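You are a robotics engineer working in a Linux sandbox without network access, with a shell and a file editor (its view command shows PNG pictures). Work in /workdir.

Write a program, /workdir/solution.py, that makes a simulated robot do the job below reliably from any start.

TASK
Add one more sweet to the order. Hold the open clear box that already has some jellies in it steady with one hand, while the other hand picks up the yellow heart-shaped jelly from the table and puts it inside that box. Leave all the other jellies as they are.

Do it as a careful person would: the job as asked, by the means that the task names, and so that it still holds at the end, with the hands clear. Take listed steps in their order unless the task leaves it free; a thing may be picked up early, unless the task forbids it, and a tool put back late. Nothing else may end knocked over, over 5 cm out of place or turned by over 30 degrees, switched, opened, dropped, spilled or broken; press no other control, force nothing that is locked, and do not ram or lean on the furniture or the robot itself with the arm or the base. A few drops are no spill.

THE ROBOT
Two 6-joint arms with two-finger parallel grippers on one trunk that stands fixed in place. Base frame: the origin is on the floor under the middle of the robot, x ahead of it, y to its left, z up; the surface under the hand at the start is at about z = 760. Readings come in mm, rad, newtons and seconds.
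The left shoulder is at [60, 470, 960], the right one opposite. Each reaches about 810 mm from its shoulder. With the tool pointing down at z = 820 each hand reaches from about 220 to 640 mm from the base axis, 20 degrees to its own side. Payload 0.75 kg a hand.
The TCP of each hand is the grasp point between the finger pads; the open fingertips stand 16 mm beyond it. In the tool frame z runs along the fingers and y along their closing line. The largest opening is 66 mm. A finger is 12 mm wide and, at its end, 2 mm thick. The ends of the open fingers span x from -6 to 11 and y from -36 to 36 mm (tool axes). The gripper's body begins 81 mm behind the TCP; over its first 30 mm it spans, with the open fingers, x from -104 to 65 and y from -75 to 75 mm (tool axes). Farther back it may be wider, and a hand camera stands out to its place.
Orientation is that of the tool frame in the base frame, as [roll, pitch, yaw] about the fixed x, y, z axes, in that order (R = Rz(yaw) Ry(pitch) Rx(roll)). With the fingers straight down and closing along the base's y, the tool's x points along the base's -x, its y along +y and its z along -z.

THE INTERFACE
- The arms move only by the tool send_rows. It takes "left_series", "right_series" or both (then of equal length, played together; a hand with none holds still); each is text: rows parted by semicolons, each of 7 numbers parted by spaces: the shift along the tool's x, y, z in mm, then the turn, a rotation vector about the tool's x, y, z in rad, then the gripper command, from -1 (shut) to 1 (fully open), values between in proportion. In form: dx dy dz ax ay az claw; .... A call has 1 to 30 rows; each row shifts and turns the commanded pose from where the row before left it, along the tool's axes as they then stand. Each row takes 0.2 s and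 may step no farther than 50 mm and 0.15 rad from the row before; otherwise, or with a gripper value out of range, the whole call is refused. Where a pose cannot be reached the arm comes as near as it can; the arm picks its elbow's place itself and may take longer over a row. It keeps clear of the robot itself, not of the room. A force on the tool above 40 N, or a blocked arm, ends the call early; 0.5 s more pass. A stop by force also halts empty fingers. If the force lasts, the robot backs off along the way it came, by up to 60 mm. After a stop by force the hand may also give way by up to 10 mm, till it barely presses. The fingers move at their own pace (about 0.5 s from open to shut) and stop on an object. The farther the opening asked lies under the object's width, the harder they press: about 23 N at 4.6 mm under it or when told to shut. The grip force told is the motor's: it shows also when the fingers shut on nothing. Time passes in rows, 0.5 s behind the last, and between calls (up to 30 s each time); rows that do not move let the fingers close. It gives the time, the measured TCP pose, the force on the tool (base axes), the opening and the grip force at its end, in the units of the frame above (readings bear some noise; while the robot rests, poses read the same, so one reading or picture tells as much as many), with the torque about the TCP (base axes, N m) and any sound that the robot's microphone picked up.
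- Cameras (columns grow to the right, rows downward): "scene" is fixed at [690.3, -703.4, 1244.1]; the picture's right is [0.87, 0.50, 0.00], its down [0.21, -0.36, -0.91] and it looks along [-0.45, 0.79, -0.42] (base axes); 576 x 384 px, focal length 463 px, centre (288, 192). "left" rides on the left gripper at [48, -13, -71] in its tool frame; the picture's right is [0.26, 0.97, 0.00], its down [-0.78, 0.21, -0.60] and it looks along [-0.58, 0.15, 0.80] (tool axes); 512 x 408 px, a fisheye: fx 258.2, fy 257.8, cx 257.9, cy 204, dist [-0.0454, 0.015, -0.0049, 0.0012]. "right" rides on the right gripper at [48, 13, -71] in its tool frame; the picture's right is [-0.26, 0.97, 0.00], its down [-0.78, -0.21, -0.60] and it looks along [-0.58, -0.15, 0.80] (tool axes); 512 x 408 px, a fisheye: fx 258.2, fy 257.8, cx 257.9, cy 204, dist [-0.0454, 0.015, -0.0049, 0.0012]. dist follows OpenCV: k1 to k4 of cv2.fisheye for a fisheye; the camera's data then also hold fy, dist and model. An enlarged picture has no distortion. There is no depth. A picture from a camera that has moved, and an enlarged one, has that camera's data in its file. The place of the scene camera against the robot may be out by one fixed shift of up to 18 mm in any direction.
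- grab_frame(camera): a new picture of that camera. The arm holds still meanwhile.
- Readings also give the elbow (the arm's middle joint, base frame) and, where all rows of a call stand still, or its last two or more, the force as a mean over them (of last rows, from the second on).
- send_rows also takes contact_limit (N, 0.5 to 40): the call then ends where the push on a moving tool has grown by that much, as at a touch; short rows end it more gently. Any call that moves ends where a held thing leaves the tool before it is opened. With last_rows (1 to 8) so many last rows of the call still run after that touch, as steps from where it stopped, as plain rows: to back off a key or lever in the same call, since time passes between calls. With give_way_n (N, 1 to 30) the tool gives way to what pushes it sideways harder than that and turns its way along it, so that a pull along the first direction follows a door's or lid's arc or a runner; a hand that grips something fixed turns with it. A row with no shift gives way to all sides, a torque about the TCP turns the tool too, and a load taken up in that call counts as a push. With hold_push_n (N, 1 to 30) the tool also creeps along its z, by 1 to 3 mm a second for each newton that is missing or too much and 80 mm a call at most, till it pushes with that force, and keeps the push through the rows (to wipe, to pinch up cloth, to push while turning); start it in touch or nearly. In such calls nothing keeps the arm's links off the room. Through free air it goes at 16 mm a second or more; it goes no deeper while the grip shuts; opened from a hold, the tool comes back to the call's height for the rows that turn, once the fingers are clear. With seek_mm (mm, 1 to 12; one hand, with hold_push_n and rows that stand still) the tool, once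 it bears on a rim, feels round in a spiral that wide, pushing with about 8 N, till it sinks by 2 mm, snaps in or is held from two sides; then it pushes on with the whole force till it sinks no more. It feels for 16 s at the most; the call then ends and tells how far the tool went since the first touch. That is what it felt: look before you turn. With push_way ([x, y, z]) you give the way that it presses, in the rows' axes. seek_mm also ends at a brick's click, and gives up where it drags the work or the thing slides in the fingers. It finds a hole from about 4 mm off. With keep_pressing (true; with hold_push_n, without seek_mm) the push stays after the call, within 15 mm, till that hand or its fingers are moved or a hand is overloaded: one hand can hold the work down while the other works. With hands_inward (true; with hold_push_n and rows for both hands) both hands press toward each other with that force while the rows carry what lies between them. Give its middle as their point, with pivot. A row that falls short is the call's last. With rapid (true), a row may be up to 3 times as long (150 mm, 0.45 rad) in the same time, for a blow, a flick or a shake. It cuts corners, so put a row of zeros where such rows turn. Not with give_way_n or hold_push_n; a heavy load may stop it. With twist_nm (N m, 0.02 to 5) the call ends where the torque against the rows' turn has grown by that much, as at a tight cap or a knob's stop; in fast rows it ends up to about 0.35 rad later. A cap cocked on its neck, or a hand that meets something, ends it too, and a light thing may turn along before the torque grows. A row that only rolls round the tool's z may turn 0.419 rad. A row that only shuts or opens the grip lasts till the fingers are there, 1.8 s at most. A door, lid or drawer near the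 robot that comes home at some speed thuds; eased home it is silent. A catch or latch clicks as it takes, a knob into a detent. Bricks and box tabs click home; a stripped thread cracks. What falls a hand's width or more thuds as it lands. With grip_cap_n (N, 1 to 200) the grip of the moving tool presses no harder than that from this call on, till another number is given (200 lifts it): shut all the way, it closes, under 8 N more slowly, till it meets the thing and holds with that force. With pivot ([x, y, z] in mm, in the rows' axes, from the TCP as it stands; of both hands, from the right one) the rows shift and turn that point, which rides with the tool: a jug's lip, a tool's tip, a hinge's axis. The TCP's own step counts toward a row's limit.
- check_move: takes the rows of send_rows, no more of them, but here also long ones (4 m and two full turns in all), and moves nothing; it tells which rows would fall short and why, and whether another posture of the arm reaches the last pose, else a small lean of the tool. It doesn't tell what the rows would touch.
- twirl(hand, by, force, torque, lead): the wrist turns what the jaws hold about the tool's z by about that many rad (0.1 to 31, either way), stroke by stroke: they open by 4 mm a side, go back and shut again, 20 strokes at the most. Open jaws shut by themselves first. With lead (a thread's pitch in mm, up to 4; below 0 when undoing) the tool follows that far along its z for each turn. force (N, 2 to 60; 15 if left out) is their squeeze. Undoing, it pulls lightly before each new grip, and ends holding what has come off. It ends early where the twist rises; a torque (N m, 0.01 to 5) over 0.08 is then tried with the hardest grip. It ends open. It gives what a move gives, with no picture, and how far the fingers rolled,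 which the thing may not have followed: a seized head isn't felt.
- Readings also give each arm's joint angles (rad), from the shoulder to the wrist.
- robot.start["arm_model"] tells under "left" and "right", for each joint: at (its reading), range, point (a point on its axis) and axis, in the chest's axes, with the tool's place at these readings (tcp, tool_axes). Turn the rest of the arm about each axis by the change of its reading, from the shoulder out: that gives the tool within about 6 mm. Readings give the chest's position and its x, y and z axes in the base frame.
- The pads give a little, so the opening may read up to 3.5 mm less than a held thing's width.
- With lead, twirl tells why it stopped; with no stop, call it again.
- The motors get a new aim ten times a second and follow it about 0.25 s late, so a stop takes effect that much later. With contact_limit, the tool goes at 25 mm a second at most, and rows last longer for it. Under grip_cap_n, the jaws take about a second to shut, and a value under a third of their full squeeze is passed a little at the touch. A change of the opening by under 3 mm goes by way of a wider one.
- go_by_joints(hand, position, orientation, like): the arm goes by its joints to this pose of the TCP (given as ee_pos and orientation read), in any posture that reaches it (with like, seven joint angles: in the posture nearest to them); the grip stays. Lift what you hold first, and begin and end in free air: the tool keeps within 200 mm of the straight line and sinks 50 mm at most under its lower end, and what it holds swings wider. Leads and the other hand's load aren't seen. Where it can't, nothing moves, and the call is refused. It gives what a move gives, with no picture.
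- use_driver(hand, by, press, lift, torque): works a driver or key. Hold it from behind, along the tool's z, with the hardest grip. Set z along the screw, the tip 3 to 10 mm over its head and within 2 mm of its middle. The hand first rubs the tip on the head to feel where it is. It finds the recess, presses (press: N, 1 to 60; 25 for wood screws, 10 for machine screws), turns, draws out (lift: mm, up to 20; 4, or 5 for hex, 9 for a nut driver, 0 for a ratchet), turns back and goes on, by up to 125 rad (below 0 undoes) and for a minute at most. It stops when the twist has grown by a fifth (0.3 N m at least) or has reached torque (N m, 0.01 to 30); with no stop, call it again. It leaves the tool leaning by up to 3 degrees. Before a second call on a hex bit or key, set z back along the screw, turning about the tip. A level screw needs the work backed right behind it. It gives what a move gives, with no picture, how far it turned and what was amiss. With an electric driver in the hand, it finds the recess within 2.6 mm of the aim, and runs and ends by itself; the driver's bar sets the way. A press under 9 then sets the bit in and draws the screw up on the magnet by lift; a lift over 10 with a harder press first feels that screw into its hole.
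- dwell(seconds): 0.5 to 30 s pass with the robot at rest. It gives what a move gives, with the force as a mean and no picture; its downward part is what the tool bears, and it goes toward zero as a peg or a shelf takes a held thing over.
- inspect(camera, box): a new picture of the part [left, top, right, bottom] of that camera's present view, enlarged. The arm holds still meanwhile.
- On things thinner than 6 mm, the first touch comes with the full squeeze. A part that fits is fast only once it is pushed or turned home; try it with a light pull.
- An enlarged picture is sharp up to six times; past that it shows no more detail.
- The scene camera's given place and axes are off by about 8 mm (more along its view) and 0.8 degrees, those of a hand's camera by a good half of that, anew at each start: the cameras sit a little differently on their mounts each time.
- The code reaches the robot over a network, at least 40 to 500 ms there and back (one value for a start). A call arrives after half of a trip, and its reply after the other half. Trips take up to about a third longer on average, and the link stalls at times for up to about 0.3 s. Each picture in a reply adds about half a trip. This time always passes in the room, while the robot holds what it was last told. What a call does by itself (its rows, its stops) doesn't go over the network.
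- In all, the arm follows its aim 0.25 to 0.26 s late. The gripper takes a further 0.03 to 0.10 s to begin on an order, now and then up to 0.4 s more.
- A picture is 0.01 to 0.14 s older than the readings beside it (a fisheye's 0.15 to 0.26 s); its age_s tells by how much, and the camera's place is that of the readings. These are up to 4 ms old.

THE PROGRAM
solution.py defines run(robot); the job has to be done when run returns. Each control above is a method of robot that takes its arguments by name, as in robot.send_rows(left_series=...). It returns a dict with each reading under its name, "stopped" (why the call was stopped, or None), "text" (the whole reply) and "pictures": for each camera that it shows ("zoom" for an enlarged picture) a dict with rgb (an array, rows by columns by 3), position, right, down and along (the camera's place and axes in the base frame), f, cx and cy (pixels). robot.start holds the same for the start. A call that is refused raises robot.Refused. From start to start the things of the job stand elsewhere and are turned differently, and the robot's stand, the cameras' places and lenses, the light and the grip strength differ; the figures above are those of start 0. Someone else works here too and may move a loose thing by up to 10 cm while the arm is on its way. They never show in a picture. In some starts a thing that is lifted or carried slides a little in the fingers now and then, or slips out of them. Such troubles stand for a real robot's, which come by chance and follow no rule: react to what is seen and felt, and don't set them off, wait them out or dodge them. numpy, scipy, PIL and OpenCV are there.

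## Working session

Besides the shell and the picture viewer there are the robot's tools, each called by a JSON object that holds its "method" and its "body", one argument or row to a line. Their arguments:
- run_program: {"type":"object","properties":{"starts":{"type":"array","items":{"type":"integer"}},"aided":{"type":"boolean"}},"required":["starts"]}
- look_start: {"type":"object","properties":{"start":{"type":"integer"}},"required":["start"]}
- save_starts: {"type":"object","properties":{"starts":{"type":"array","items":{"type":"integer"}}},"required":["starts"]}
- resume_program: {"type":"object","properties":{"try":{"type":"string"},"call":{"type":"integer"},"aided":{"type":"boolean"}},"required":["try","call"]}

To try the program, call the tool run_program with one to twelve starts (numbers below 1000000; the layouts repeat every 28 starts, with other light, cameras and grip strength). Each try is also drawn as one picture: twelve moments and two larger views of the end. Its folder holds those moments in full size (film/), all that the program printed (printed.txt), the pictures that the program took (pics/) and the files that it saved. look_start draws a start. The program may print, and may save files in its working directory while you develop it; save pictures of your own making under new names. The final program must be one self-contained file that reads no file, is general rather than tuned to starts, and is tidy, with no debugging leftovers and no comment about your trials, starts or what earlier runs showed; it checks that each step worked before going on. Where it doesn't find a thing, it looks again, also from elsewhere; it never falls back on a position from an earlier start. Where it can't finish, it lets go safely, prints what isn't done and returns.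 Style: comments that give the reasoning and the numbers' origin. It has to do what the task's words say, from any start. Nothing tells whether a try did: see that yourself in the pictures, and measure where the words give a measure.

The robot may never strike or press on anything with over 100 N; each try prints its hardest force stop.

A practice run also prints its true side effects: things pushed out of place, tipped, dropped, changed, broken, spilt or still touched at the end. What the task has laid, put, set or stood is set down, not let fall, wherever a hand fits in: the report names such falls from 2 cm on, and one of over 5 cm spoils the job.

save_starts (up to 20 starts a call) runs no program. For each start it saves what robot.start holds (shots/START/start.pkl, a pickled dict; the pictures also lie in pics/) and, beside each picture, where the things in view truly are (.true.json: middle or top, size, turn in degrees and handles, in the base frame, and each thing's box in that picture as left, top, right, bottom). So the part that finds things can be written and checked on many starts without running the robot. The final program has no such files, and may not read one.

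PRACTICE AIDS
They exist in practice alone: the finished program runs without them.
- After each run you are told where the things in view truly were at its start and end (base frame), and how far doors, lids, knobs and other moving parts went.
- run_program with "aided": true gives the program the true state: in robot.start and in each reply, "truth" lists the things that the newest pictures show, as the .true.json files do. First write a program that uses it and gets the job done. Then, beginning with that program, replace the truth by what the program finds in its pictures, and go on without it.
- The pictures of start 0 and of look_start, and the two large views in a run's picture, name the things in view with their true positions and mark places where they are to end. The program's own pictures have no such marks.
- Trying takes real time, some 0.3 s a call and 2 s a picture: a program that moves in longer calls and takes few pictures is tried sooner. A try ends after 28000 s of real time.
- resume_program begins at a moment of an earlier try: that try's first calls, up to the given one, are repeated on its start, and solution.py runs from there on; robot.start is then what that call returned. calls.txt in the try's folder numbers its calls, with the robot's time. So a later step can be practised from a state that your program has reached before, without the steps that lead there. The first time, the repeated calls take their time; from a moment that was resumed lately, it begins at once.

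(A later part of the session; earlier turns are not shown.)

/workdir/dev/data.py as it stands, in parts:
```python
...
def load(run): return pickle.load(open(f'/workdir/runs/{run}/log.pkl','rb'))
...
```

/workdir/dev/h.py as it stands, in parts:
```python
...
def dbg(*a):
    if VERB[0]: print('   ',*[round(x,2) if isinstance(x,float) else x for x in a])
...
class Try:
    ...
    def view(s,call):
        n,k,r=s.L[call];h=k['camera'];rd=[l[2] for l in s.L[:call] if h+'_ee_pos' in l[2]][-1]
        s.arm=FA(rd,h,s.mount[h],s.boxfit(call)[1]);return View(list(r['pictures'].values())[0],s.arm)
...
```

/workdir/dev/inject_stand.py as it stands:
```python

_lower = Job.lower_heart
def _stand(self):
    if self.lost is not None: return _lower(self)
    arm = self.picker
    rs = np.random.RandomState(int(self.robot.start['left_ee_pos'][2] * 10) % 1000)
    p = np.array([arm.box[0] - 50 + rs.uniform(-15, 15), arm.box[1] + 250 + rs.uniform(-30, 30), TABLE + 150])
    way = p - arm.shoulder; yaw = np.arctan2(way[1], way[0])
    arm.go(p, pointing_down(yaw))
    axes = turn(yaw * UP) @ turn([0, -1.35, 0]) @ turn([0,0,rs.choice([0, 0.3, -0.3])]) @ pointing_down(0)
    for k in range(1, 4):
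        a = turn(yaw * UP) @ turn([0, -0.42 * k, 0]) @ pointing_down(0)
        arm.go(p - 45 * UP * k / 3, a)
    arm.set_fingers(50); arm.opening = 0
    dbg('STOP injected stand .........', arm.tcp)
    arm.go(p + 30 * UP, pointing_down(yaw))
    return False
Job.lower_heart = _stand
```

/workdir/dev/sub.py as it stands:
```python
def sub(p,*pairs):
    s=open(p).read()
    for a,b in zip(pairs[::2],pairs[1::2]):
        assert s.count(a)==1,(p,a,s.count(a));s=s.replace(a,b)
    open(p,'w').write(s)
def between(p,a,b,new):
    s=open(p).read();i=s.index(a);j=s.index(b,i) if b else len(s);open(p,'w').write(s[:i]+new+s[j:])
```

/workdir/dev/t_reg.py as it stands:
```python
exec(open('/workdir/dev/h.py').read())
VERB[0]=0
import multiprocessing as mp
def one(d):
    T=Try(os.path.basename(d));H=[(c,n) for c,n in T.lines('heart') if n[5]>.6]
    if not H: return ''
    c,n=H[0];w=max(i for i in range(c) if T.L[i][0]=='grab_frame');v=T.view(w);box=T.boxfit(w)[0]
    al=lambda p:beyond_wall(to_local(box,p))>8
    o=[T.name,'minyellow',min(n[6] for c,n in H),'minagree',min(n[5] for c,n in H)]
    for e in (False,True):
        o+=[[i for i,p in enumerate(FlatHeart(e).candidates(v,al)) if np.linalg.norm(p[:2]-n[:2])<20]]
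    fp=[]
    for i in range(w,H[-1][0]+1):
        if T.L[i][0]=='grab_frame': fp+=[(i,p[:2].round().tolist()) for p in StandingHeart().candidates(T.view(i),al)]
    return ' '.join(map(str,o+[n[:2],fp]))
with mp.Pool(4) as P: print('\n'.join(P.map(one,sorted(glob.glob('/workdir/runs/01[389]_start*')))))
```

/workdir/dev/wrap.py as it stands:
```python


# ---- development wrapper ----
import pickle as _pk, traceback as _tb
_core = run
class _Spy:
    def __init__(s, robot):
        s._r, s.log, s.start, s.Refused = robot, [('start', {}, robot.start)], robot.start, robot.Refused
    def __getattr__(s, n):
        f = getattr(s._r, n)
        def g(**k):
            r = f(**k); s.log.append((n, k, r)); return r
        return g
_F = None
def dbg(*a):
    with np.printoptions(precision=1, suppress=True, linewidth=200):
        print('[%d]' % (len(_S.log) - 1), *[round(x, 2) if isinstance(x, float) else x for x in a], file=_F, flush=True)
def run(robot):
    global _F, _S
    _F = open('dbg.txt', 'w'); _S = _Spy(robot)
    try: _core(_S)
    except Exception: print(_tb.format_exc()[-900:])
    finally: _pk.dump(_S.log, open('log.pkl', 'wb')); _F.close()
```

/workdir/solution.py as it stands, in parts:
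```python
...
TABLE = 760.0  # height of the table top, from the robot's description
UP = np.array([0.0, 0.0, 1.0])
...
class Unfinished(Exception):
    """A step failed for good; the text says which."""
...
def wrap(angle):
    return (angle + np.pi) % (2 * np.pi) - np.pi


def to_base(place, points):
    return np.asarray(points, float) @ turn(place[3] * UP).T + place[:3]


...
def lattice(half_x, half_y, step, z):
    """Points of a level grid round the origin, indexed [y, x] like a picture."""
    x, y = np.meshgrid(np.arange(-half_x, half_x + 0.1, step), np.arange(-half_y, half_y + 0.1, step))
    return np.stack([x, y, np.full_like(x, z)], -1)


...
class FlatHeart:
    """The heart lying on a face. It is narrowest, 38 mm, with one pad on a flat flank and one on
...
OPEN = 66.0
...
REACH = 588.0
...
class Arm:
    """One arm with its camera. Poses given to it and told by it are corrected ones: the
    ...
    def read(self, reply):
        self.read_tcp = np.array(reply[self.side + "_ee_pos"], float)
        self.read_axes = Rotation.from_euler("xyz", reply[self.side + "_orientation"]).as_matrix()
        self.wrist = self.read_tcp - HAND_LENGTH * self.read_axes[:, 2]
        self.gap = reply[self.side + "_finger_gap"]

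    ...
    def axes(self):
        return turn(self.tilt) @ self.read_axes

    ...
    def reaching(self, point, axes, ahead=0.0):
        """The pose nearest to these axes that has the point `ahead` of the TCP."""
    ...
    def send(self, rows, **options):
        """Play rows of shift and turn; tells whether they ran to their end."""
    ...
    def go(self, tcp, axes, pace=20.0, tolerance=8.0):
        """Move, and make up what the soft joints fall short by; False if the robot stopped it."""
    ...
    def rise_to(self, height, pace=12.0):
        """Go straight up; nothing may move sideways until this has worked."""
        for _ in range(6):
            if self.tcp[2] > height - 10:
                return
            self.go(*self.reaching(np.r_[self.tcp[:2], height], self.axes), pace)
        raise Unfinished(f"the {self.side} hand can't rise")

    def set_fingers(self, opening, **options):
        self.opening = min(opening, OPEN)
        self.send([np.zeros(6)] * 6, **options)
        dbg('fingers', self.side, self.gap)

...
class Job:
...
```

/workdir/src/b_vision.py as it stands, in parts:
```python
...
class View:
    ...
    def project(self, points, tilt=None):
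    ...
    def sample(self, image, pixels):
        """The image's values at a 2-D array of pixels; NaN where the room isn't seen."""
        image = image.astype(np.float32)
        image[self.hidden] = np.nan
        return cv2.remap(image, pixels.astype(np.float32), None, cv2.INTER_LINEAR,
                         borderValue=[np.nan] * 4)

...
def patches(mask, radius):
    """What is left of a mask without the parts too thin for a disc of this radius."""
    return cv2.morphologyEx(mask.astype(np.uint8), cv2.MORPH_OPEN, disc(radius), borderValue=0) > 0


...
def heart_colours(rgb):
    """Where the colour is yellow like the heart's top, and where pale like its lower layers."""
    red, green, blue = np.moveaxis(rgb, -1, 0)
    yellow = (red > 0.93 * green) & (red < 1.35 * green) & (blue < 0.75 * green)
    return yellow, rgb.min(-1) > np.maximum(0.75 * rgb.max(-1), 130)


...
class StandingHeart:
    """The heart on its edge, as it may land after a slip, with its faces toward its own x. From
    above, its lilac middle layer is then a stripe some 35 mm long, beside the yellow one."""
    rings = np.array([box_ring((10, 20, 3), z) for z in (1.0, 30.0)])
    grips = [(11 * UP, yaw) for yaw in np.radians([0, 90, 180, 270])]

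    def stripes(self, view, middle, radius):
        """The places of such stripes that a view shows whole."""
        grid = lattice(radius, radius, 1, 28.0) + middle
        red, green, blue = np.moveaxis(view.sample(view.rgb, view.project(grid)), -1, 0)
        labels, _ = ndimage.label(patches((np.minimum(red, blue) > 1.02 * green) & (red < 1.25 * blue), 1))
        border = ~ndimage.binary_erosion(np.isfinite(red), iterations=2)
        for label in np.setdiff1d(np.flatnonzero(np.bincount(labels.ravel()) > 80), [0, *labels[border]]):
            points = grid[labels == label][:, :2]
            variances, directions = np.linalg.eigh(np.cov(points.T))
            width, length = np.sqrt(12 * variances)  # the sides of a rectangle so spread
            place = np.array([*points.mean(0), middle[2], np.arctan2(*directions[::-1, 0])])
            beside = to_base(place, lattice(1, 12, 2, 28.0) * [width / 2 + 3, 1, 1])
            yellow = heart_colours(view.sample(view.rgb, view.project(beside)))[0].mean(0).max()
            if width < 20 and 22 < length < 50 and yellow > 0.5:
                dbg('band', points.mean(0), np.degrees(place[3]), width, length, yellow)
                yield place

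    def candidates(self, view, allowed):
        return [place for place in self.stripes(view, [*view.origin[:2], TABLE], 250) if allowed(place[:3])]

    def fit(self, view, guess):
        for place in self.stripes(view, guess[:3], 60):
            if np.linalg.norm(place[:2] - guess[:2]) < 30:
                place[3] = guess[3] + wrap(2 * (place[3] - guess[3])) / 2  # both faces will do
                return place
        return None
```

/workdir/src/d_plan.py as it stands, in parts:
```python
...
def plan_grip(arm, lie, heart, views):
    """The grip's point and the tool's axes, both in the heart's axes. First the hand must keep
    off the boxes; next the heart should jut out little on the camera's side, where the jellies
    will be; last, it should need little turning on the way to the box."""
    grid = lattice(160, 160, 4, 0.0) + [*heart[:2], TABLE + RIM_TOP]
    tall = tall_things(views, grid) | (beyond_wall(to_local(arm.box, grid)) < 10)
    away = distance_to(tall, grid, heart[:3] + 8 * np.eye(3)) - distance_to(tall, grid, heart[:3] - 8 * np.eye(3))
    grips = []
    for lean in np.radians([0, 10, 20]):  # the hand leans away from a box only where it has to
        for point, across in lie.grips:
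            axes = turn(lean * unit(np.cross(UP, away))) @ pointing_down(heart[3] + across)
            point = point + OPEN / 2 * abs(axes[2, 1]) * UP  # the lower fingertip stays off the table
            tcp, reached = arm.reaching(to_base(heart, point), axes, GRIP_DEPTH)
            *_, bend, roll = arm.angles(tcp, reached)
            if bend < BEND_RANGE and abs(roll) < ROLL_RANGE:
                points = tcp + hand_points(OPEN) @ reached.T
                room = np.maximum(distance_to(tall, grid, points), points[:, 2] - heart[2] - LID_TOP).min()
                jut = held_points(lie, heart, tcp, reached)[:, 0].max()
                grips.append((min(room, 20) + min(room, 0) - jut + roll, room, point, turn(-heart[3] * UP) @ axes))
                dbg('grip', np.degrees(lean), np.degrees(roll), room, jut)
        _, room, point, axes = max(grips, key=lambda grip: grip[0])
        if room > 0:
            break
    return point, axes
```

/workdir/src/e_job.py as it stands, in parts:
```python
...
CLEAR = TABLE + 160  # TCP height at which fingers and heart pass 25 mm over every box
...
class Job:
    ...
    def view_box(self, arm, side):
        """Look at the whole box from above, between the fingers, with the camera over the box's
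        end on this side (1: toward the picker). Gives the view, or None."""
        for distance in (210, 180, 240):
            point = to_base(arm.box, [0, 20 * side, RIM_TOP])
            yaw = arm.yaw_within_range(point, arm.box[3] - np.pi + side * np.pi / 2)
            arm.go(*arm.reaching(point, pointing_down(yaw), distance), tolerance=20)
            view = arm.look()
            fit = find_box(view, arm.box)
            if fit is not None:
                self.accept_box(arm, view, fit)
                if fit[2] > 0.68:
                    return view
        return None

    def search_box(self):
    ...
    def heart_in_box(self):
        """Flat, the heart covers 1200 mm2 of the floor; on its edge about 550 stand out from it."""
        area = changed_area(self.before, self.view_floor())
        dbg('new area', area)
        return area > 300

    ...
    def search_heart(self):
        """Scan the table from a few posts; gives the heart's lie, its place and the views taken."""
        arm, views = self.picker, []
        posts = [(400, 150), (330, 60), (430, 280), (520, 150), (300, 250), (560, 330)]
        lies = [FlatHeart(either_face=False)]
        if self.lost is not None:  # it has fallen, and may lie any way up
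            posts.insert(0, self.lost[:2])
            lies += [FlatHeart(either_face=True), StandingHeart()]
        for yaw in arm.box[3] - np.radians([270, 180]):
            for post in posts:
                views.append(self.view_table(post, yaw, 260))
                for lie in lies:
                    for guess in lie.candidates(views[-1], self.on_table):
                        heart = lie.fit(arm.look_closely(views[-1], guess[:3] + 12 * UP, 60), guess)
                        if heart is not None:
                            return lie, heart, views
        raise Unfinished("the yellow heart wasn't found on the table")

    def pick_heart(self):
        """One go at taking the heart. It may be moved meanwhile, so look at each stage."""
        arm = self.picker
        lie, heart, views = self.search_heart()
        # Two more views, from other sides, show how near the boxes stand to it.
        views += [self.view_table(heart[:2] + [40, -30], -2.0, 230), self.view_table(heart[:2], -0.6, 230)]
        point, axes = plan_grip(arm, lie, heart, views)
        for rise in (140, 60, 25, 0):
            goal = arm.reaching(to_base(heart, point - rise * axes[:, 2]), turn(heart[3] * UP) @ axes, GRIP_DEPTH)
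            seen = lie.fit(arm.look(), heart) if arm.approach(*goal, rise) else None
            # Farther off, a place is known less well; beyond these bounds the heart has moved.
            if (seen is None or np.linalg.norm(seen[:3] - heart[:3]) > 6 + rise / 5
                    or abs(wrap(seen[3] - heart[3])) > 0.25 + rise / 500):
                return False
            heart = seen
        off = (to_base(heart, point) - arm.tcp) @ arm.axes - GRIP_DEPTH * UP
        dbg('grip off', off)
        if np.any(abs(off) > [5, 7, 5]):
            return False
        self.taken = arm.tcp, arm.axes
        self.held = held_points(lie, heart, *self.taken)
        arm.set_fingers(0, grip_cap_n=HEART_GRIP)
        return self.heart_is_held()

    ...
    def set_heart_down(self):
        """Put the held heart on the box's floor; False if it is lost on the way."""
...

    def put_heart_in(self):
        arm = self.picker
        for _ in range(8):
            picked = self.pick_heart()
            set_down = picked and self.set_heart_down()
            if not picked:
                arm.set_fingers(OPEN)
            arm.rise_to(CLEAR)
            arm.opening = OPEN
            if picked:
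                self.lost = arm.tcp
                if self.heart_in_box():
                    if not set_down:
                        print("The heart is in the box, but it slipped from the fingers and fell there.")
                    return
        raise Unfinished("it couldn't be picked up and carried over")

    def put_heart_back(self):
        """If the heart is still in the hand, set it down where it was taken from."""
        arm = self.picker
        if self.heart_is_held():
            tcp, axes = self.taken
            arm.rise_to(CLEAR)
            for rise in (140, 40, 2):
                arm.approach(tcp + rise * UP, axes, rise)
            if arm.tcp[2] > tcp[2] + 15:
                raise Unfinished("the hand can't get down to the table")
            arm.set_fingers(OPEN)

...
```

```bash
cd /workdir && cat > /tmp/e.py <<'EOF'
exec(open('dev/sub.py').read())
p='src/e_job.py'
sub(p,'lies += [FlatHeart(either_face=True)','lies = [FlatHeart(either_face=True)',
'''        raise Unfinished("the yellow heart wasn't found on the table")
''','''        return None
''','''"""Scan the table from a few posts; gives the heart's lie, its place and the views taken."""''',
'''"""Scan the table from a few posts: (the heart's lie, its place, the views taken) or None."""''',
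'def pick_heart(self):','def pick_heart(self, lie, heart, views):','''        lie, heart, views = self.search_heart()
''','','''        point, axes = plan_grip(arm, lie, heart, views)
''','''        point, axes, room = plan_grip(arm, lie, heart, views)
        if room < -12:  # more than the margin that the boxes are given
            return False
''')
between(p,'    def put_heart_in','    def put_heart_back','''    def put_heart_in(self):
        """Find, take and set down the heart; start over wherever it has been moved or has slipped."""
        arm = self.picker
        for _ in range(8):
            found = self.search_heart()
            if found is None:
                if self.lost is None or not self.heart_in_box():
                    raise Unfinished("it wasn't found on the table")
                print("The heart is in the box, but it slipped from the fingers and fell there.")
                return
            picked = self.pick_heart(*found)
            set_down = picked and self.set_heart_down()
            if picked:
                self.lost = arm.tcp
            else:
                arm.set_fingers(OPEN)
            arm.rise_to(CLEAR)
            arm.opening = OPEN
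            if set_down and self.heart_in_box():
                return
        raise Unfinished("it couldn't be picked up and carried over")

''')
sub('src/d_plan.py','    return point, axes\n','    return point, axes, room\n','''"""The grip's point and the tool's axes, both in the heart's axes. First the hand must keep
    off the boxes; next the heart should jut out little on the camera's side, where the jellies
    will be; last, it should need little turning on the way to the box."""''','''"""(point, tool axes, clearance) of the best grip, in the heart's axes. First the hand must
    keep off the boxes; next the heart should jut out little on the camera's side, where the
    jellies will be; last, the wrist should be rolled the way that it will be over the box."""''')
EOF
python /tmp/e.py; cat src/[a-e]_*.py dev/inject_stand.py dev/wrap.py > solution.py; python -c "import solution"
```

```text
(no output)
```

{"method": "run_program", "body": {
  "starts": [0,4,6,10,11],
  "aided": true
}}

```text
start 0: the program ran to its end; ended at 433 s after 202 calls; force stops 0; side effects: side heart was dropped, not set down; heart jelly was let fall 8 cm into its place; picture: runs/021_start0/film.png
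truly, at the start (base frame, mm): order box middle [430.0, -147.0, 808.0], turned 55.0 degrees; heart jelly middle [428.0, 112.0, 769.0]; flower jelly middle [367.0, -166.0, 793.0]; swirl jelly middle [367.0, -166.0, 774.0]; shell jelly middle [451.0, -166.0, 794.0]; daisy jelly middle [435.0, -96.0, 792.0]; flower jelly middle [406.0, -136.0, 772.0]; star jelly middle [413.0, -196.0, 773.0]; heart jelly middle [435.0, -96.0, 772.0]; rose jelly middle [453.0, -167.0, 773.0]; flower jelly middle [527.0, 29.0, 794.0]; ring jelly middle [457.0, -230.0, 774.0]; dahlia jelly middle [483.0, -124.0, 773.0]; barcode sticker middle [540.0, -195.0, 806.0], turned 62.0 degrees; ring jelly middle [527.0, 28.0, 774.0]; daisy jelly middle [497.0, -198.0, 772.0]
truly, at the end (base frame, mm): order box middle [429.0, -148.0, 808.0], turned 55.0 degrees; heart jelly middle [395.0, 78.0, 775.0]; flower jelly middle [366.0, -166.0, 793.0]; swirl jelly middle [366.0, -167.0, 774.0]; shell jelly middle [450.0, -166.0, 794.0]; star jelly middle [413.0, -197.0, 773.0]; flower jelly middle [406.0, -136.0, 772.0]; ring jelly middle [456.0, -231.0, 774.0]; daisy jelly middle [434.0, -96.0, 792.0]; rose jelly middle [452.0, -167.0, 773.0]; barcode sticker middle [539.0, -195.0, 806.0], turned 62.0 degrees; daisy jelly middle [497.0, -199.0, 772.0]; heart jelly middle [434.0, -96.0, 772.0]; dessert fork middle [425.0, -355.0, 764.0], turned 76.0 degrees; dahlia jelly middle [482.0, -124.0, 773.0]; flower jelly middle [527.0, -155.0, 772.0]
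Not done: the heart is not in the box, because it couldn't be picked up and carried over.

start 4: the program ran to its end; ended at 485 s after 207 calls; force stops 0; side effects: side heart was dropped, not set down; heart jelly was let fall 7 cm into its place; picture: runs/021_start4/film.png
truly, at the start (base frame, mm): order box middle [430.0, -147.0, 808.0], turned 55.0 degrees; heart jelly middle [358.0, 172.0, 769.0]; flower jelly middle [367.0, -166.0, 793.0]; swirl jelly middle [367.0, -166.0, 774.0]; daisy jelly middle [435.0, -96.0, 792.0]; flower jelly middle [406.0, -136.0, 772.0]; shell jelly middle [451.0, -166.0, 794.0]; heart jelly middle [435.0, -96.0, 772.0]; star jelly middle [413.0, -196.0, 773.0]; rose jelly middle [453.0, -167.0, 773.0]; dahlia jelly middle [483.0, -124.0, 773.0]; ring jelly middle [457.0, -230.0, 774.0]; flower jelly middle [527.0, 29.0, 794.0]; daisy jelly middle [497.0, -198.0, 772.0]; barcode sticker middle [540.0, -195.0, 806.0], turned 62.0 degrees; shell jelly middle [545.0, -24.0, 794.0]
truly, at the end (base frame, mm): order box middle [428.0, -148.0, 808.0], turned 55.0 degrees; heart jelly middle [367.0, 70.0, 775.0]; flower jelly middle [366.0, -167.0, 793.0]; swirl jelly middle [366.0, -167.0, 774.0]; shell jelly middle [450.0, -166.0, 794.0]; star jelly middle [412.0, -197.0, 773.0]; ring jelly middle [456.0, -231.0, 774.0]; flower jelly middle [405.0, -136.0, 772.0]; rose jelly middle [452.0, -167.0, 773.0]; daisy jelly middle [433.0, -96.0, 792.0]; barcode sticker middle [539.0, -195.0, 806.0], turned 62.0 degrees; dessert fork middle [425.0, -355.0, 764.0], turned 76.0 degrees; daisy jelly middle [496.0, -198.0, 772.0]; heart jelly middle [433.0, -96.0, 772.0]; dahlia jelly middle [482.0, -124.0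, 773.0]; flower jelly middle [527.0, -155.0, 772.0]
Not done: the heart is not in the box, because it couldn't be picked up and carried over.

start 6: the program ran to its end; ended at 251 s after 91 calls; force stops 0; side effects: none; picture: runs/021_start6/film.png
truly, at the start (base frame, mm): order box middle [430.0, -147.0, 808.0], turned 55.0 degrees; heart jelly middle [327.0, 136.0, 769.0]; flower jelly middle [527.0, 29.0, 794.0]; daisy jelly middle [435.0, -96.0, 792.0]; order box lid middle [619.0, 24.0, 870.0], turned 118.0 degrees; flower jelly middle [367.0, -166.0, 793.0]; ring jelly middle [527.0, 28.0, 774.0]; heart jelly middle [435.0, -96.0, 772.0]; shell jelly middle [545.0, -25.0, 794.0]; box lid middle [621.0, 19.0, 858.0], turned 116.0 degrees; dahlia jelly middle [576.0, 49.0, 795.0]; swirl jelly middle [367.0, -166.0, 774.0]; flower jelly middle [406.0, -136.0, 772.0]; ring jelly middle [545.0, -25.0, 774.0]; shell jelly middle [451.0, -166.0, 794.0]; star jelly middle [577.0, 53.0, 773.0]
truly, at the end (base frame, mm): order box middle [431.0, -145.0, 808.0], turned 54.0 degrees; heart jelly middle [392.0, -90.0, 772.0]; flower jelly middle [368.0, -162.0, 793.0]; swirl jelly middle [369.0, -163.0, 774.0]; star jelly middle [414.0, -193.0, 773.0]; shell jelly middle [453.0, -163.0, 794.0]; ring jelly middle [458.0, -227.0, 774.0]; flower jelly middle [408.0, -133.0, 772.0]; rose jelly middle [455.0, -164.0, 773.0]; daisy jelly middle [437.0, -93.0, 792.0]; dessert fork middle [425.0, -355.0, 764.0], turned 76.0 degrees; daisy jelly middle [498.0, -196.0, 772.0]; barcode sticker middle [541.0, -192.0, 806.0], turned 62.0 degrees; heart jelly middle [437.0, -93.0, 772.0]; dahlia jelly middle [485.0, -121.0, 773.0]; flower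 jelly middle [529.0, -153.0, 772.0]

start 10: the program ran to its end; ended at 247 s after 92 calls; force stops 0; side effects: none; picture: runs/021_start10/film.png
truly, at the start (base frame, mm): order box middle [430.0, -147.0, 808.0], turned 55.0 degrees; heart jelly middle [397.0, 137.0, 769.0]; flower jelly middle [367.0, -166.0, 793.0]; flower jelly middle [527.0, 29.0, 794.0]; daisy jelly middle [435.0, -96.0, 792.0]; swirl jelly middle [367.0, -166.0, 774.0]; order box lid middle [619.0, 24.0, 870.0], turned 118.0 degrees; shell jelly middle [451.0, -166.0, 794.0]; ring jelly middle [527.0, 28.0, 774.0]; flower jelly middle [406.0, -136.0, 772.0]; heart jelly middle [435.0, -96.0, 772.0]; star jelly middle [413.0, -196.0, 773.0]; shell jelly middle [545.0, -25.0, 794.0]; box lid middle [621.0, 19.0, 858.0], turned 116.0 degrees; dahlia jelly middle [576.0, 49.0, 795.0]; rose jelly middle [453.0, -167.0, 773.0]
truly, at the end (base frame, mm): order box middle [429.0, -147.0, 808.0], turned 55.0 degrees; heart jelly middle [379.0, -107.0, 772.0]; flower jelly middle [366.0, -166.0, 793.0]; swirl jelly middle [366.0, -166.0, 774.0]; star jelly middle [412.0, -196.0, 773.0]; shell jelly middle [450.0, -166.0, 794.0]; ring jelly middle [456.0, -230.0, 774.0]; flower jelly middle [405.0, -136.0, 772.0]; rose jelly middle [452.0, -167.0, 773.0]; daisy jelly middle [433.0, -96.0, 792.0]; dessert fork middle [425.0, -355.0, 764.0], turned 76.0 degrees; barcode sticker middle [539.0, -195.0, 806.0], turned 62.0 degrees; daisy jelly middle [496.0, -198.0, 772.0]; heart jelly middle [433.0, -96.0, 772.0]; dahlia jelly middle [482.0, -124.0, 773.0]; flower jelly middle [526.0, -154.0, 772.0]

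start 11: the program ran to its end; ended at 253 s after 90 calls; force stops 0; side effects: none; picture: runs/021_start11/film.png
truly, at the start (base frame, mm): order box middle [430.0, -147.0, 808.0], turned 55.0 degrees; heart jelly middle [341.0, 157.0, 769.0]; flower jelly middle [367.0, -166.0, 793.0]; swirl jelly middle [367.0, -166.0, 774.0]; daisy jelly middle [435.0, -96.0, 792.0]; shell jelly middle [451.0, -166.0, 794.0]; flower jelly middle [406.0, -136.0, 772.0]; star jelly middle [413.0, -196.0, 773.0]; heart jelly middle [435.0, -96.0, 772.0]; rose jelly middle [453.0, -167.0, 773.0]; ring jelly middle [457.0, -230.0, 774.0]; flower jelly middle [527.0, 29.0, 794.0]; dahlia jelly middle [483.0, -124.0, 773.0]; barcode sticker middle [540.0, -195.0, 806.0], turned 62.0 degrees; daisy jelly middle [497.0, -198.0, 772.0]; order box lid middle [619.0, 24.0, 870.0], turned 118.0 degrees
truly, at the end (base frame, mm): order box middle [429.0, -147.0, 808.0], turned 54.0 degrees; heart jelly middle [394.0, -94.0, 772.0]; flower jelly middle [367.0, -165.0, 793.0]; shell jelly middle [451.0, -166.0, 794.0]; star jelly middle [413.0, -196.0, 773.0]; swirl jelly middle [367.0, -166.0, 774.0]; ring jelly middle [456.0, -230.0, 774.0]; flower jelly middle [406.0, -135.0, 772.0]; rose jelly middle [453.0, -167.0, 773.0]; daisy jelly middle [435.0, -95.0, 792.0]; dessert fork middle [425.0, -355.0, 764.0], turned 76.0 degrees; barcode sticker middle [540.0, -195.0, 806.0], turned 62.0 degrees; daisy jelly middle [497.0, -198.0, 772.0]; heart jelly middle [435.0, -96.0, 772.0]; dahlia jelly middle [483.0, -124.0, 773.0]; flower jelly middle [528.0, -155.0, 772.0]
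```

```bash
cd /workdir && for s in 0 4; do echo == $s; grep -v ' go ' runs/021_start$s/dbg.txt | grep -A70 'injected' | grep -v '\] box\|\] free\|\] heart.* 0\.[0-5][0-9]* \[' | cut -c1-190 | head -26; done; grep -c band runs/021_start*/dbg.txt
```

```text
== 0
[45] STOP injected stand ......... [409.5 100.3 867.4]
[50] fingers left 0.0
[57] band [419.1 100.8] 159.19 11.11 29.37 1.0
[58] band [418.7 100.2] 158.97 13.24 30.46 1.0
[62] grip 0.0 155.15 8.98 10.0
[62] grip 0.0 65.15 3.63 20.0
[62] grip 0.0 -24.85 8.0 10.0
[62] grip 0.0 -114.85 4.78 20.0
[65] band [415.8  97.5] 164.66 12.06 28.4 0.92
[67] band [413.2  97.4] 171.19 12.39 27.42 0.69
[70] fingers left 66.0
[77] band [419.4 100.8] 159.44 11.25 29.12 1.0
[78] band [419.1 100.2] 158.8 13.32 30.56 1.0
[82] grip 0.0 155.36 9.14 10.0
[82] grip 0.0 65.36 3.56 20.0
[82] grip 0.0 -24.64 8.0 10.0
[82] grip 0.0 -114.64 4.81 20.0
[85] band [415.9  97.3] 165.54 11.91 28.69 0.92
[87] band [412.3  97.1] 171.69 12.74 27.9 0.69
[89] band [410.7  98.7] 171.85 13.42 25.28 0.54
[92] fingers left 66.0
[99] band [419.5 100.6] 160.08 11.29 29.4 1.0
[100] band [418.9 100.4] 159.18 13.41 31.07 1.0
[104] grip 0.0 154.98 8.78 10.0
[104] grip 0.0 64.98 3.72 20.0
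[104] grip 0.0 -25.02 8.0 10.0
== 4
[44] STOP injected stand ......... [381.9  87.2 868.9]
[49] fingers left 0.0
[56] band [375.8  87.6] -70.05 9.51 33.16 1.0
[57] band [375.6  87.8] -68.69 12.38 34.87 0.92
[61] grip 0.0 18.25 8.0 10.0
[61] grip 0.0 -71.75 11.22 20.0
[61] grip 0.0 -161.75 23.01 10.0
[61] grip 0.0 108.25 11.74 20.0
[64] band [374.2  87.2] -68.44 10.75 31.06 0.77
[66] band [373.4  85.7] -71.24 11.72 31.51 0.54
[69] fingers left 65.8
[78] band [376.3  88.2] -68.67 9.86 32.18 0.85
[79] band [375.6  87.6] -68.43 12.41 34.7 0.85
[83] grip 0.0 17.99 8.0 10.0
[83] grip 0.0 -72.01 10.24 20.0
[83] grip 0.0 -162.01 23.13 10.0
[83] grip 0.0 107.99 9.78 20.0
[86] band [374.9  87.5] -69.45 10.7 32.34 0.77
[88] band [373.6  85.6] -70.84 11.61 31.57 0.62
[91] fingers left 65.8
[100] band [376.2  88.4] -69.08 9.69 32.35 1.0
[101] band [375.8  87.9] -68.99 12.01 35.38 0.92
[105] grip 0.0 18.57 8.0 10.0
[105] grip 0.0 -71.43 11.25 20.0
[105] grip 0.0 -161.43 22.88 10.0
[105] grip 0.0 108.57 11.83 20.0
runs/021_start0/dbg.txt:31
runs/021_start10/dbg.txt:0
runs/021_start11/dbg.txt:0
runs/021_start4/dbg.txt:28
runs/021_start6/dbg.txt:0
```

```bash
cd /workdir && cat > /tmp/e.py <<'EOF'
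exec(open('dev/sub.py').read())
p='src/b_vision.py'
between(p,'    def stripes(self',None,'''    def stripes(self, view, middle, radius):
        """(place, width) of each lilac stripe of about that length which a view shows whole."""
        grid = lattice(radius, radius, 1, 28.0) + middle
        red, green, blue = np.moveaxis(view.sample(view.rgb, view.project(grid)), -1, 0)
        labels, _ = ndimage.label(patches((np.minimum(red, blue) > 1.02 * green) & (red < 1.25 * blue), 1))
        border = ~ndimage.binary_erosion(np.isfinite(red), iterations=2)
        for label in np.setdiff1d(np.flatnonzero(np.bincount(labels.ravel()) > 80), [0, *labels[border]]):
            points = grid[labels == label][:, :2]
            variances, directions = np.linalg.eigh(np.cov(points.T))
            width, length = np.sqrt(12 * variances)  # the sides of a rectangle so spread
            if width < 22 and 18 < length < 55:
                yield np.array([*points.mean(0), middle[2], np.arctan2(*directions[::-1, 0])]), width

    def candidates(self, view, allowed):
        for place, width in self.stripes(view, [*view.origin[:2], TABLE], 250):
            beside = to_base(place, lattice(1, 12, 2, 28.0) * [width / 2 + 3, 1, 1])
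            yellow, _ = heart_colours(view.sample(view.rgb, view.project(beside)))
            if allowed(place[:3]) and yellow.mean(0).max() > 0.5:
                yield place

    def fit(self, view, guess):
        for place, width in self.stripes(view, guess[:3], 60):
            if np.linalg.norm(place[:2] - guess[:2]) < 25:
                place[3] = guess[3] + wrap(2 * (place[3] - guess[3])) / 2  # both faces will do
                dbg('band', place[:2], np.degrees(place[3]), width)
                return place
        return None


''')
EOF
python /tmp/e.py; cat > dev/t_st.py <<'EOF'
exec(open('/workdir/dev/h.py').read())
for n,cs,p in [('021_0',(65,67,69,89,91),(412,97)),('021_4',(64,66,68),(373,85))]:
  T=Try(n)
  for c in cs:
    print(n,c,end='');r=StandingHeart().fit(T.view(c),np.array([*p,760.,0]))
    if r is None: print(' none')
EOF
python dev/t_st.py; python dev/t_reg.py | cut -d' ' -f1,6- | grep -v '\[\]$'; cat src/[a-e]_*.py dev/inject_stand.py dev/wrap.py > solution.py; python dev/show.py 3 400 021_0:89,91 021_4:68
```

```text
021_0 65    band [415.6  97.8] -15.0 11.84
021_0 67    band [413.   97.5] -9.17 12.57
021_0 69    band [410.6  98.4] -7.16 13.44
021_0 89    band [410.5  99. ] -9.03 13.35
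021_0 91    band [408.4 100.6] -27.89 13.93
021_4 64    band [374.1  87.2] -68.54 10.99
021_4 66    band [373.   85.6] -71.12 11.88
021_4 68 none
```

View /workdir/viz/a.png

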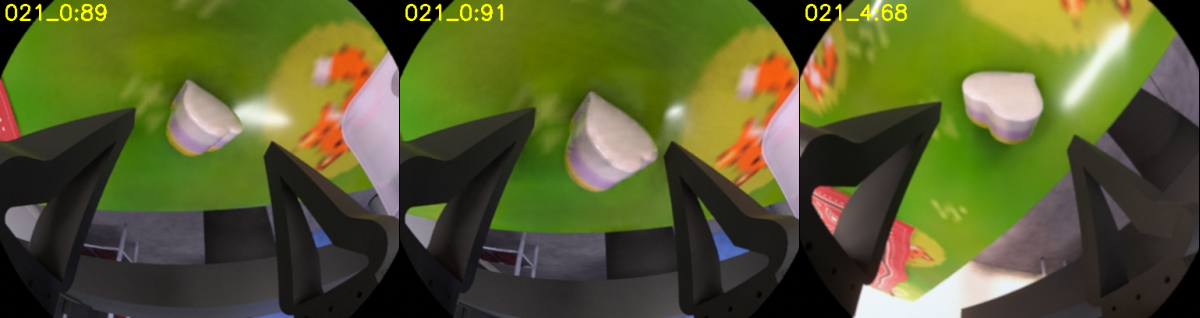

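```bash
cd /workdir && cat > /tmp/e.py <<'EOF'
exec(open('dev/sub.py').read())
sub('src/b_vision.py','np.radians([0, 90, 180, 270])]','np.radians([90, -90])]  # by its faces: the stripe stays in view')
EOF
python /tmp/e.py; cat src/[a-e]_*.py dev/inject_stand.py dev/wrap.py > solution.py
```

```text
(no output)
```

{"method": "run_program", "body": {
  "starts": [0,4,15,16],
  "aided": true
}}

```text
start 0: the program ran to its end; ended at 237 s after 96 calls; force stops 0; side effects: none; picture: runs/022_start0/film.png
truly, at the start (base frame, mm): order box middle [430.0, -147.0, 808.0], turned 55.0 degrees; heart jelly middle [428.0, 112.0, 769.0]; flower jelly middle [367.0, -166.0, 793.0]; swirl jelly middle [367.0, -166.0, 774.0]; shell jelly middle [451.0, -166.0, 794.0]; daisy jelly middle [435.0, -96.0, 792.0]; flower jelly middle [406.0, -136.0, 772.0]; star jelly middle [413.0, -196.0, 773.0]; heart jelly middle [435.0, -96.0, 772.0]; rose jelly middle [453.0, -167.0, 773.0]; flower jelly middle [527.0, 29.0, 794.0]; ring jelly middle [457.0, -230.0, 774.0]; dahlia jelly middle [483.0, -124.0, 773.0]; barcode sticker middle [540.0, -195.0, 806.0], turned 62.0 degrees; ring jelly middle [527.0, 28.0, 774.0]; daisy jelly middle [497.0, -198.0, 772.0]
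truly, at the end (base frame, mm): order box middle [429.0, -148.0, 808.0], turned 55.0 degrees; heart jelly middle [376.0, -96.0, 780.0]; flower jelly middle [366.0, -167.0, 793.0]; swirl jelly middle [366.0, -167.0, 774.0]; shell jelly middle [451.0, -167.0, 794.0]; star jelly middle [413.0, -197.0, 773.0]; flower jelly middle [406.0, -137.0, 772.0]; ring jelly middle [456.0, -231.0, 774.0]; daisy jelly middle [434.0, -96.0, 792.0]; rose jelly middle [452.0, -168.0, 773.0]; barcode sticker middle [540.0, -195.0, 806.0], turned 62.0 degrees; daisy jelly middle [497.0, -199.0, 772.0]; heart jelly middle [434.0, -97.0, 772.0]; dessert fork middle [425.0, -355.0, 764.0], turned 76.0 degrees; dahlia jelly middle [482.0, -125.0, 773.0]; flower jelly middle [527.0, -156.0, 772.0]

start 4: the program ran to its end; ended at 288 s after 119 calls; force stops 0; side effects: none; picture: runs/022_start4/film.png
truly, at the start (base frame, mm): order box middle [430.0, -147.0, 808.0], turned 55.0 degrees; heart jelly middle [358.0, 172.0, 769.0]; flower jelly middle [367.0, -166.0, 793.0]; swirl jelly middle [367.0, -166.0, 774.0]; daisy jelly middle [435.0, -96.0, 792.0]; flower jelly middle [406.0, -136.0, 772.0]; shell jelly middle [451.0, -166.0, 794.0]; heart jelly middle [435.0, -96.0, 772.0]; star jelly middle [413.0, -196.0, 773.0]; rose jelly middle [453.0, -167.0, 773.0]; dahlia jelly middle [483.0, -124.0, 773.0]; ring jelly middle [457.0, -230.0, 774.0]; flower jelly middle [527.0, 29.0, 794.0]; daisy jelly middle [497.0, -198.0, 772.0]; barcode sticker middle [540.0, -195.0, 806.0], turned 62.0 degrees; shell jelly middle [545.0, -24.0, 794.0]
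truly, at the end (base frame, mm): order box middle [430.0, -145.0, 808.0], turned 55.0 degrees; heart jelly middle [396.0, -88.0, 778.0]; flower jelly middle [367.0, -164.0, 793.0]; swirl jelly middle [367.0, -164.0, 774.0]; star jelly middle [413.0, -193.0, 773.0]; shell jelly middle [451.0, -163.0, 794.0]; flower jelly middle [406.0, -133.0, 772.0]; ring jelly middle [457.0, -227.0, 774.0]; rose jelly middle [453.0, -164.0, 773.0]; daisy jelly middle [434.0, -93.0, 792.0]; dessert fork middle [425.0, -355.0, 764.0], turned 76.0 degrees; daisy jelly middle [498.0, -195.0, 772.0]; heart jelly middle [435.0, -93.0, 772.0]; barcode sticker middle [540.0, -192.0, 806.0], turned 62.0 degrees; dahlia jelly middle [483.0, -121.0, 773.0]; flower jelly middle [527.0, -151.0, 772.0]

start 15: the program ran to its end; ended at 253 s after 98 calls; force stops 0; side effects: none; picture: runs/022_start15/film.png
truly, at the start (base frame, mm): order box middle [430.0, -147.0, 808.0], turned 55.0 degrees; heart jelly middle [378.0, 133.0, 769.0]; flower jelly middle [367.0, -166.0, 793.0]; shell jelly middle [451.0, -166.0, 794.0]; star jelly middle [413.0, -196.0, 773.0]; swirl jelly middle [367.0, -166.0, 774.0]; ring jelly middle [457.0, -230.0, 774.0]; rose jelly middle [453.0, -167.0, 773.0]; flower jelly middle [406.0, -136.0, 772.0]; dessert fork middle [425.0, -355.0, 764.0], turned 76.0 degrees; barcode sticker middle [540.0, -195.0, 806.0], turned 62.0 degrees; daisy jelly middle [435.0, -96.0, 792.0]; daisy jelly middle [497.0, -198.0, 772.0]; heart jelly middle [435.0, -96.0, 772.0]; dahlia jelly middle [483.0, -124.0, 773.0]; flower jelly middle [528.0, -155.0, 772.0]
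truly, at the end (base frame, mm): order box middle [431.0, -145.0, 808.0], turned 55.0 degrees; heart jelly middle [393.0, -99.0, 776.0]; flower jelly middle [368.0, -164.0, 793.0]; swirl jelly middle [368.0, -164.0, 774.0]; shell jelly middle [452.0, -164.0, 794.0]; star jelly middle [414.0, -194.0, 773.0]; ring jelly middle [458.0, -228.0, 774.0]; flower jelly middle [408.0, -134.0, 772.0]; rose jelly middle [454.0, -165.0, 773.0]; daisy jelly middle [436.0, -94.0, 792.0]; barcode sticker middle [541.0, -193.0, 806.0], turned 62.0 degrees; dessert fork middle [425.0, -355.0, 764.0], turned 76.0 degrees; daisy jelly middle [498.0, -197.0, 772.0]; heart jelly middle [436.0, -94.0, 772.0]; dahlia jelly middle [484.0, -122.0, 773.0]; flower jelly middle [529.0, -153.0, 772.0]

start 16: the program ran to its end; ended at 251 s after 96 calls; force stops 0; side effects: none; picture: runs/022_start16/film.png
truly, at the start (base frame, mm): order box middle [430.0, -147.0, 808.0], turned 55.0 degrees; heart jelly middle [310.0, 199.0, 769.0]; flower jelly middle [367.0, -166.0, 793.0]; swirl jelly middle [367.0, -166.0, 774.0]; daisy jelly middle [435.0, -96.0, 792.0]; shell jelly middle [451.0, -166.0, 794.0]; flower jelly middle [406.0, -136.0, 772.0]; star jelly middle [413.0, -196.0, 773.0]; heart jelly middle [435.0, -96.0, 772.0]; rose jelly middle [453.0, -167.0, 773.0]; ring jelly middle [457.0, -230.0, 774.0]; dahlia jelly middle [483.0, -124.0, 773.0]; daisy jelly middle [497.0, -198.0, 772.0]; barcode sticker middle [540.0, -195.0, 806.0], turned 62.0 degrees; flower jelly middle [527.0, 29.0, 794.0]; flower jelly middle [528.0, -155.0, 772.0]
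truly, at the end (base frame, mm): order box middle [431.0, -146.0, 808.0], turned 54.0 degrees; heart jelly middle [395.0, -96.0, 778.0]; flower jelly middle [368.0, -164.0, 793.0]; swirl jelly middle [368.0, -165.0, 774.0]; star jelly middle [414.0, -195.0, 773.0]; shell jelly middle [452.0, -166.0, 794.0]; ring jelly middle [457.0, -230.0, 774.0]; flower jelly middle [408.0, -135.0, 772.0]; rose jelly middle [454.0, -167.0, 773.0]; daisy jelly middle [437.0, -95.0, 792.0]; dessert fork middle [425.0, -355.0, 764.0], turned 76.0 degrees; barcode sticker middle [541.0, -195.0, 806.0], turned 61.0 degrees; daisy jelly middle [498.0, -199.0, 772.0]; heart jelly middle [437.0, -96.0, 772.0]; dahlia jelly middle [485.0, -124.0, 773.0]; flower jelly middle [529.0, -155.0, 772.0]
```

```bash
cd /workdir && cat > dev/inject_modes.py <<'EOF'

_n = {'a': 0}
def _mode(robot):
    z = robot.start['left_ee_pos']
    return MODES[min(MODES, key=lambda k: np.linalg.norm(np.array(k) - z))]
_approach = Arm.approach
def _app(self, tcp, axes, rise):
    import inspect
    m = _mode(self.robot); fr = inspect.currentframe().f_back
    ok = _approach(self, tcp, axes, rise)
    if _n['a'] == 0 and m[0] == fr.f_code.co_name and rise == m[1]:
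        _n['a'] = 1; dbg('STOP injected', m)
        if m[0] == 'pick_heart': fr.f_locals['heart'][:2] += m[2]
        if m[0] == 'hold_box': self.box[:2] += m[2]
    if m[0] == 'giveup' and fr.f_code.co_name == 'lower_heart' and rise == 65: return False
    return ok
Arm.approach = _app
_init = Job.__init__
def _ini(self, robot):
    global REACH
    if _mode(robot)[0] == 'reach': REACH = _mode(robot)[1]
    _init(self, robot)
Job.__init__ = _ini
_rise = Arm.rise_to
def _ris(self, height, pace=12.0):
    if _mode(self.robot)[0] == 'shake' and self.side == 'left' and self.opening == 0 and _n['a'] == 0:
        _n['a'] = 1
        self.go(*self.reaching(self.tcp + 40 * UP, self.axes))
        self.set_fingers(0, grip_cap_n=1)
        for k in range(4):
            if not self.send([[0, 0, -140, 0, 0, 0], [0, 0, 120, 0, 0, 0], [0, 0, -120, 0, 0, 0], [0, 0, 120, 0, 0, 0], [0] * 6, [0, 0, 20, 0, 0, 0]], rapid=True): break
        dbg('STOP shaken', self.gap)
    return _rise(self, height, pace)
Arm.rise_to = _ris
EOF
cat > dev/modes.py <<'EOF'
import pickle,sys
M=eval(sys.argv[1])
print('MODES =',{tuple(map(float,pickle.load(open(f'/workdir/shots/{s}/start.pkl','rb'))['left_ee_pos'])):m for s,m in M.items()})
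EOF
(cat src/[a-e]_*.py; python dev/modes.py "{2:('pick_heart',60,[12,-14]),7:('pick_heart',140,[-40,60]),8:('hold_box',130,[25,-20]),9:('hold_box',30,[-7,-9]),12:('reach',595.),13:('shake',),21:('giveup',),22:('reach',597.)}"; cat dev/inject_modes.py dev/wrap.py) > solution.py; python -c "import solution"
```

```text
(no output)
```

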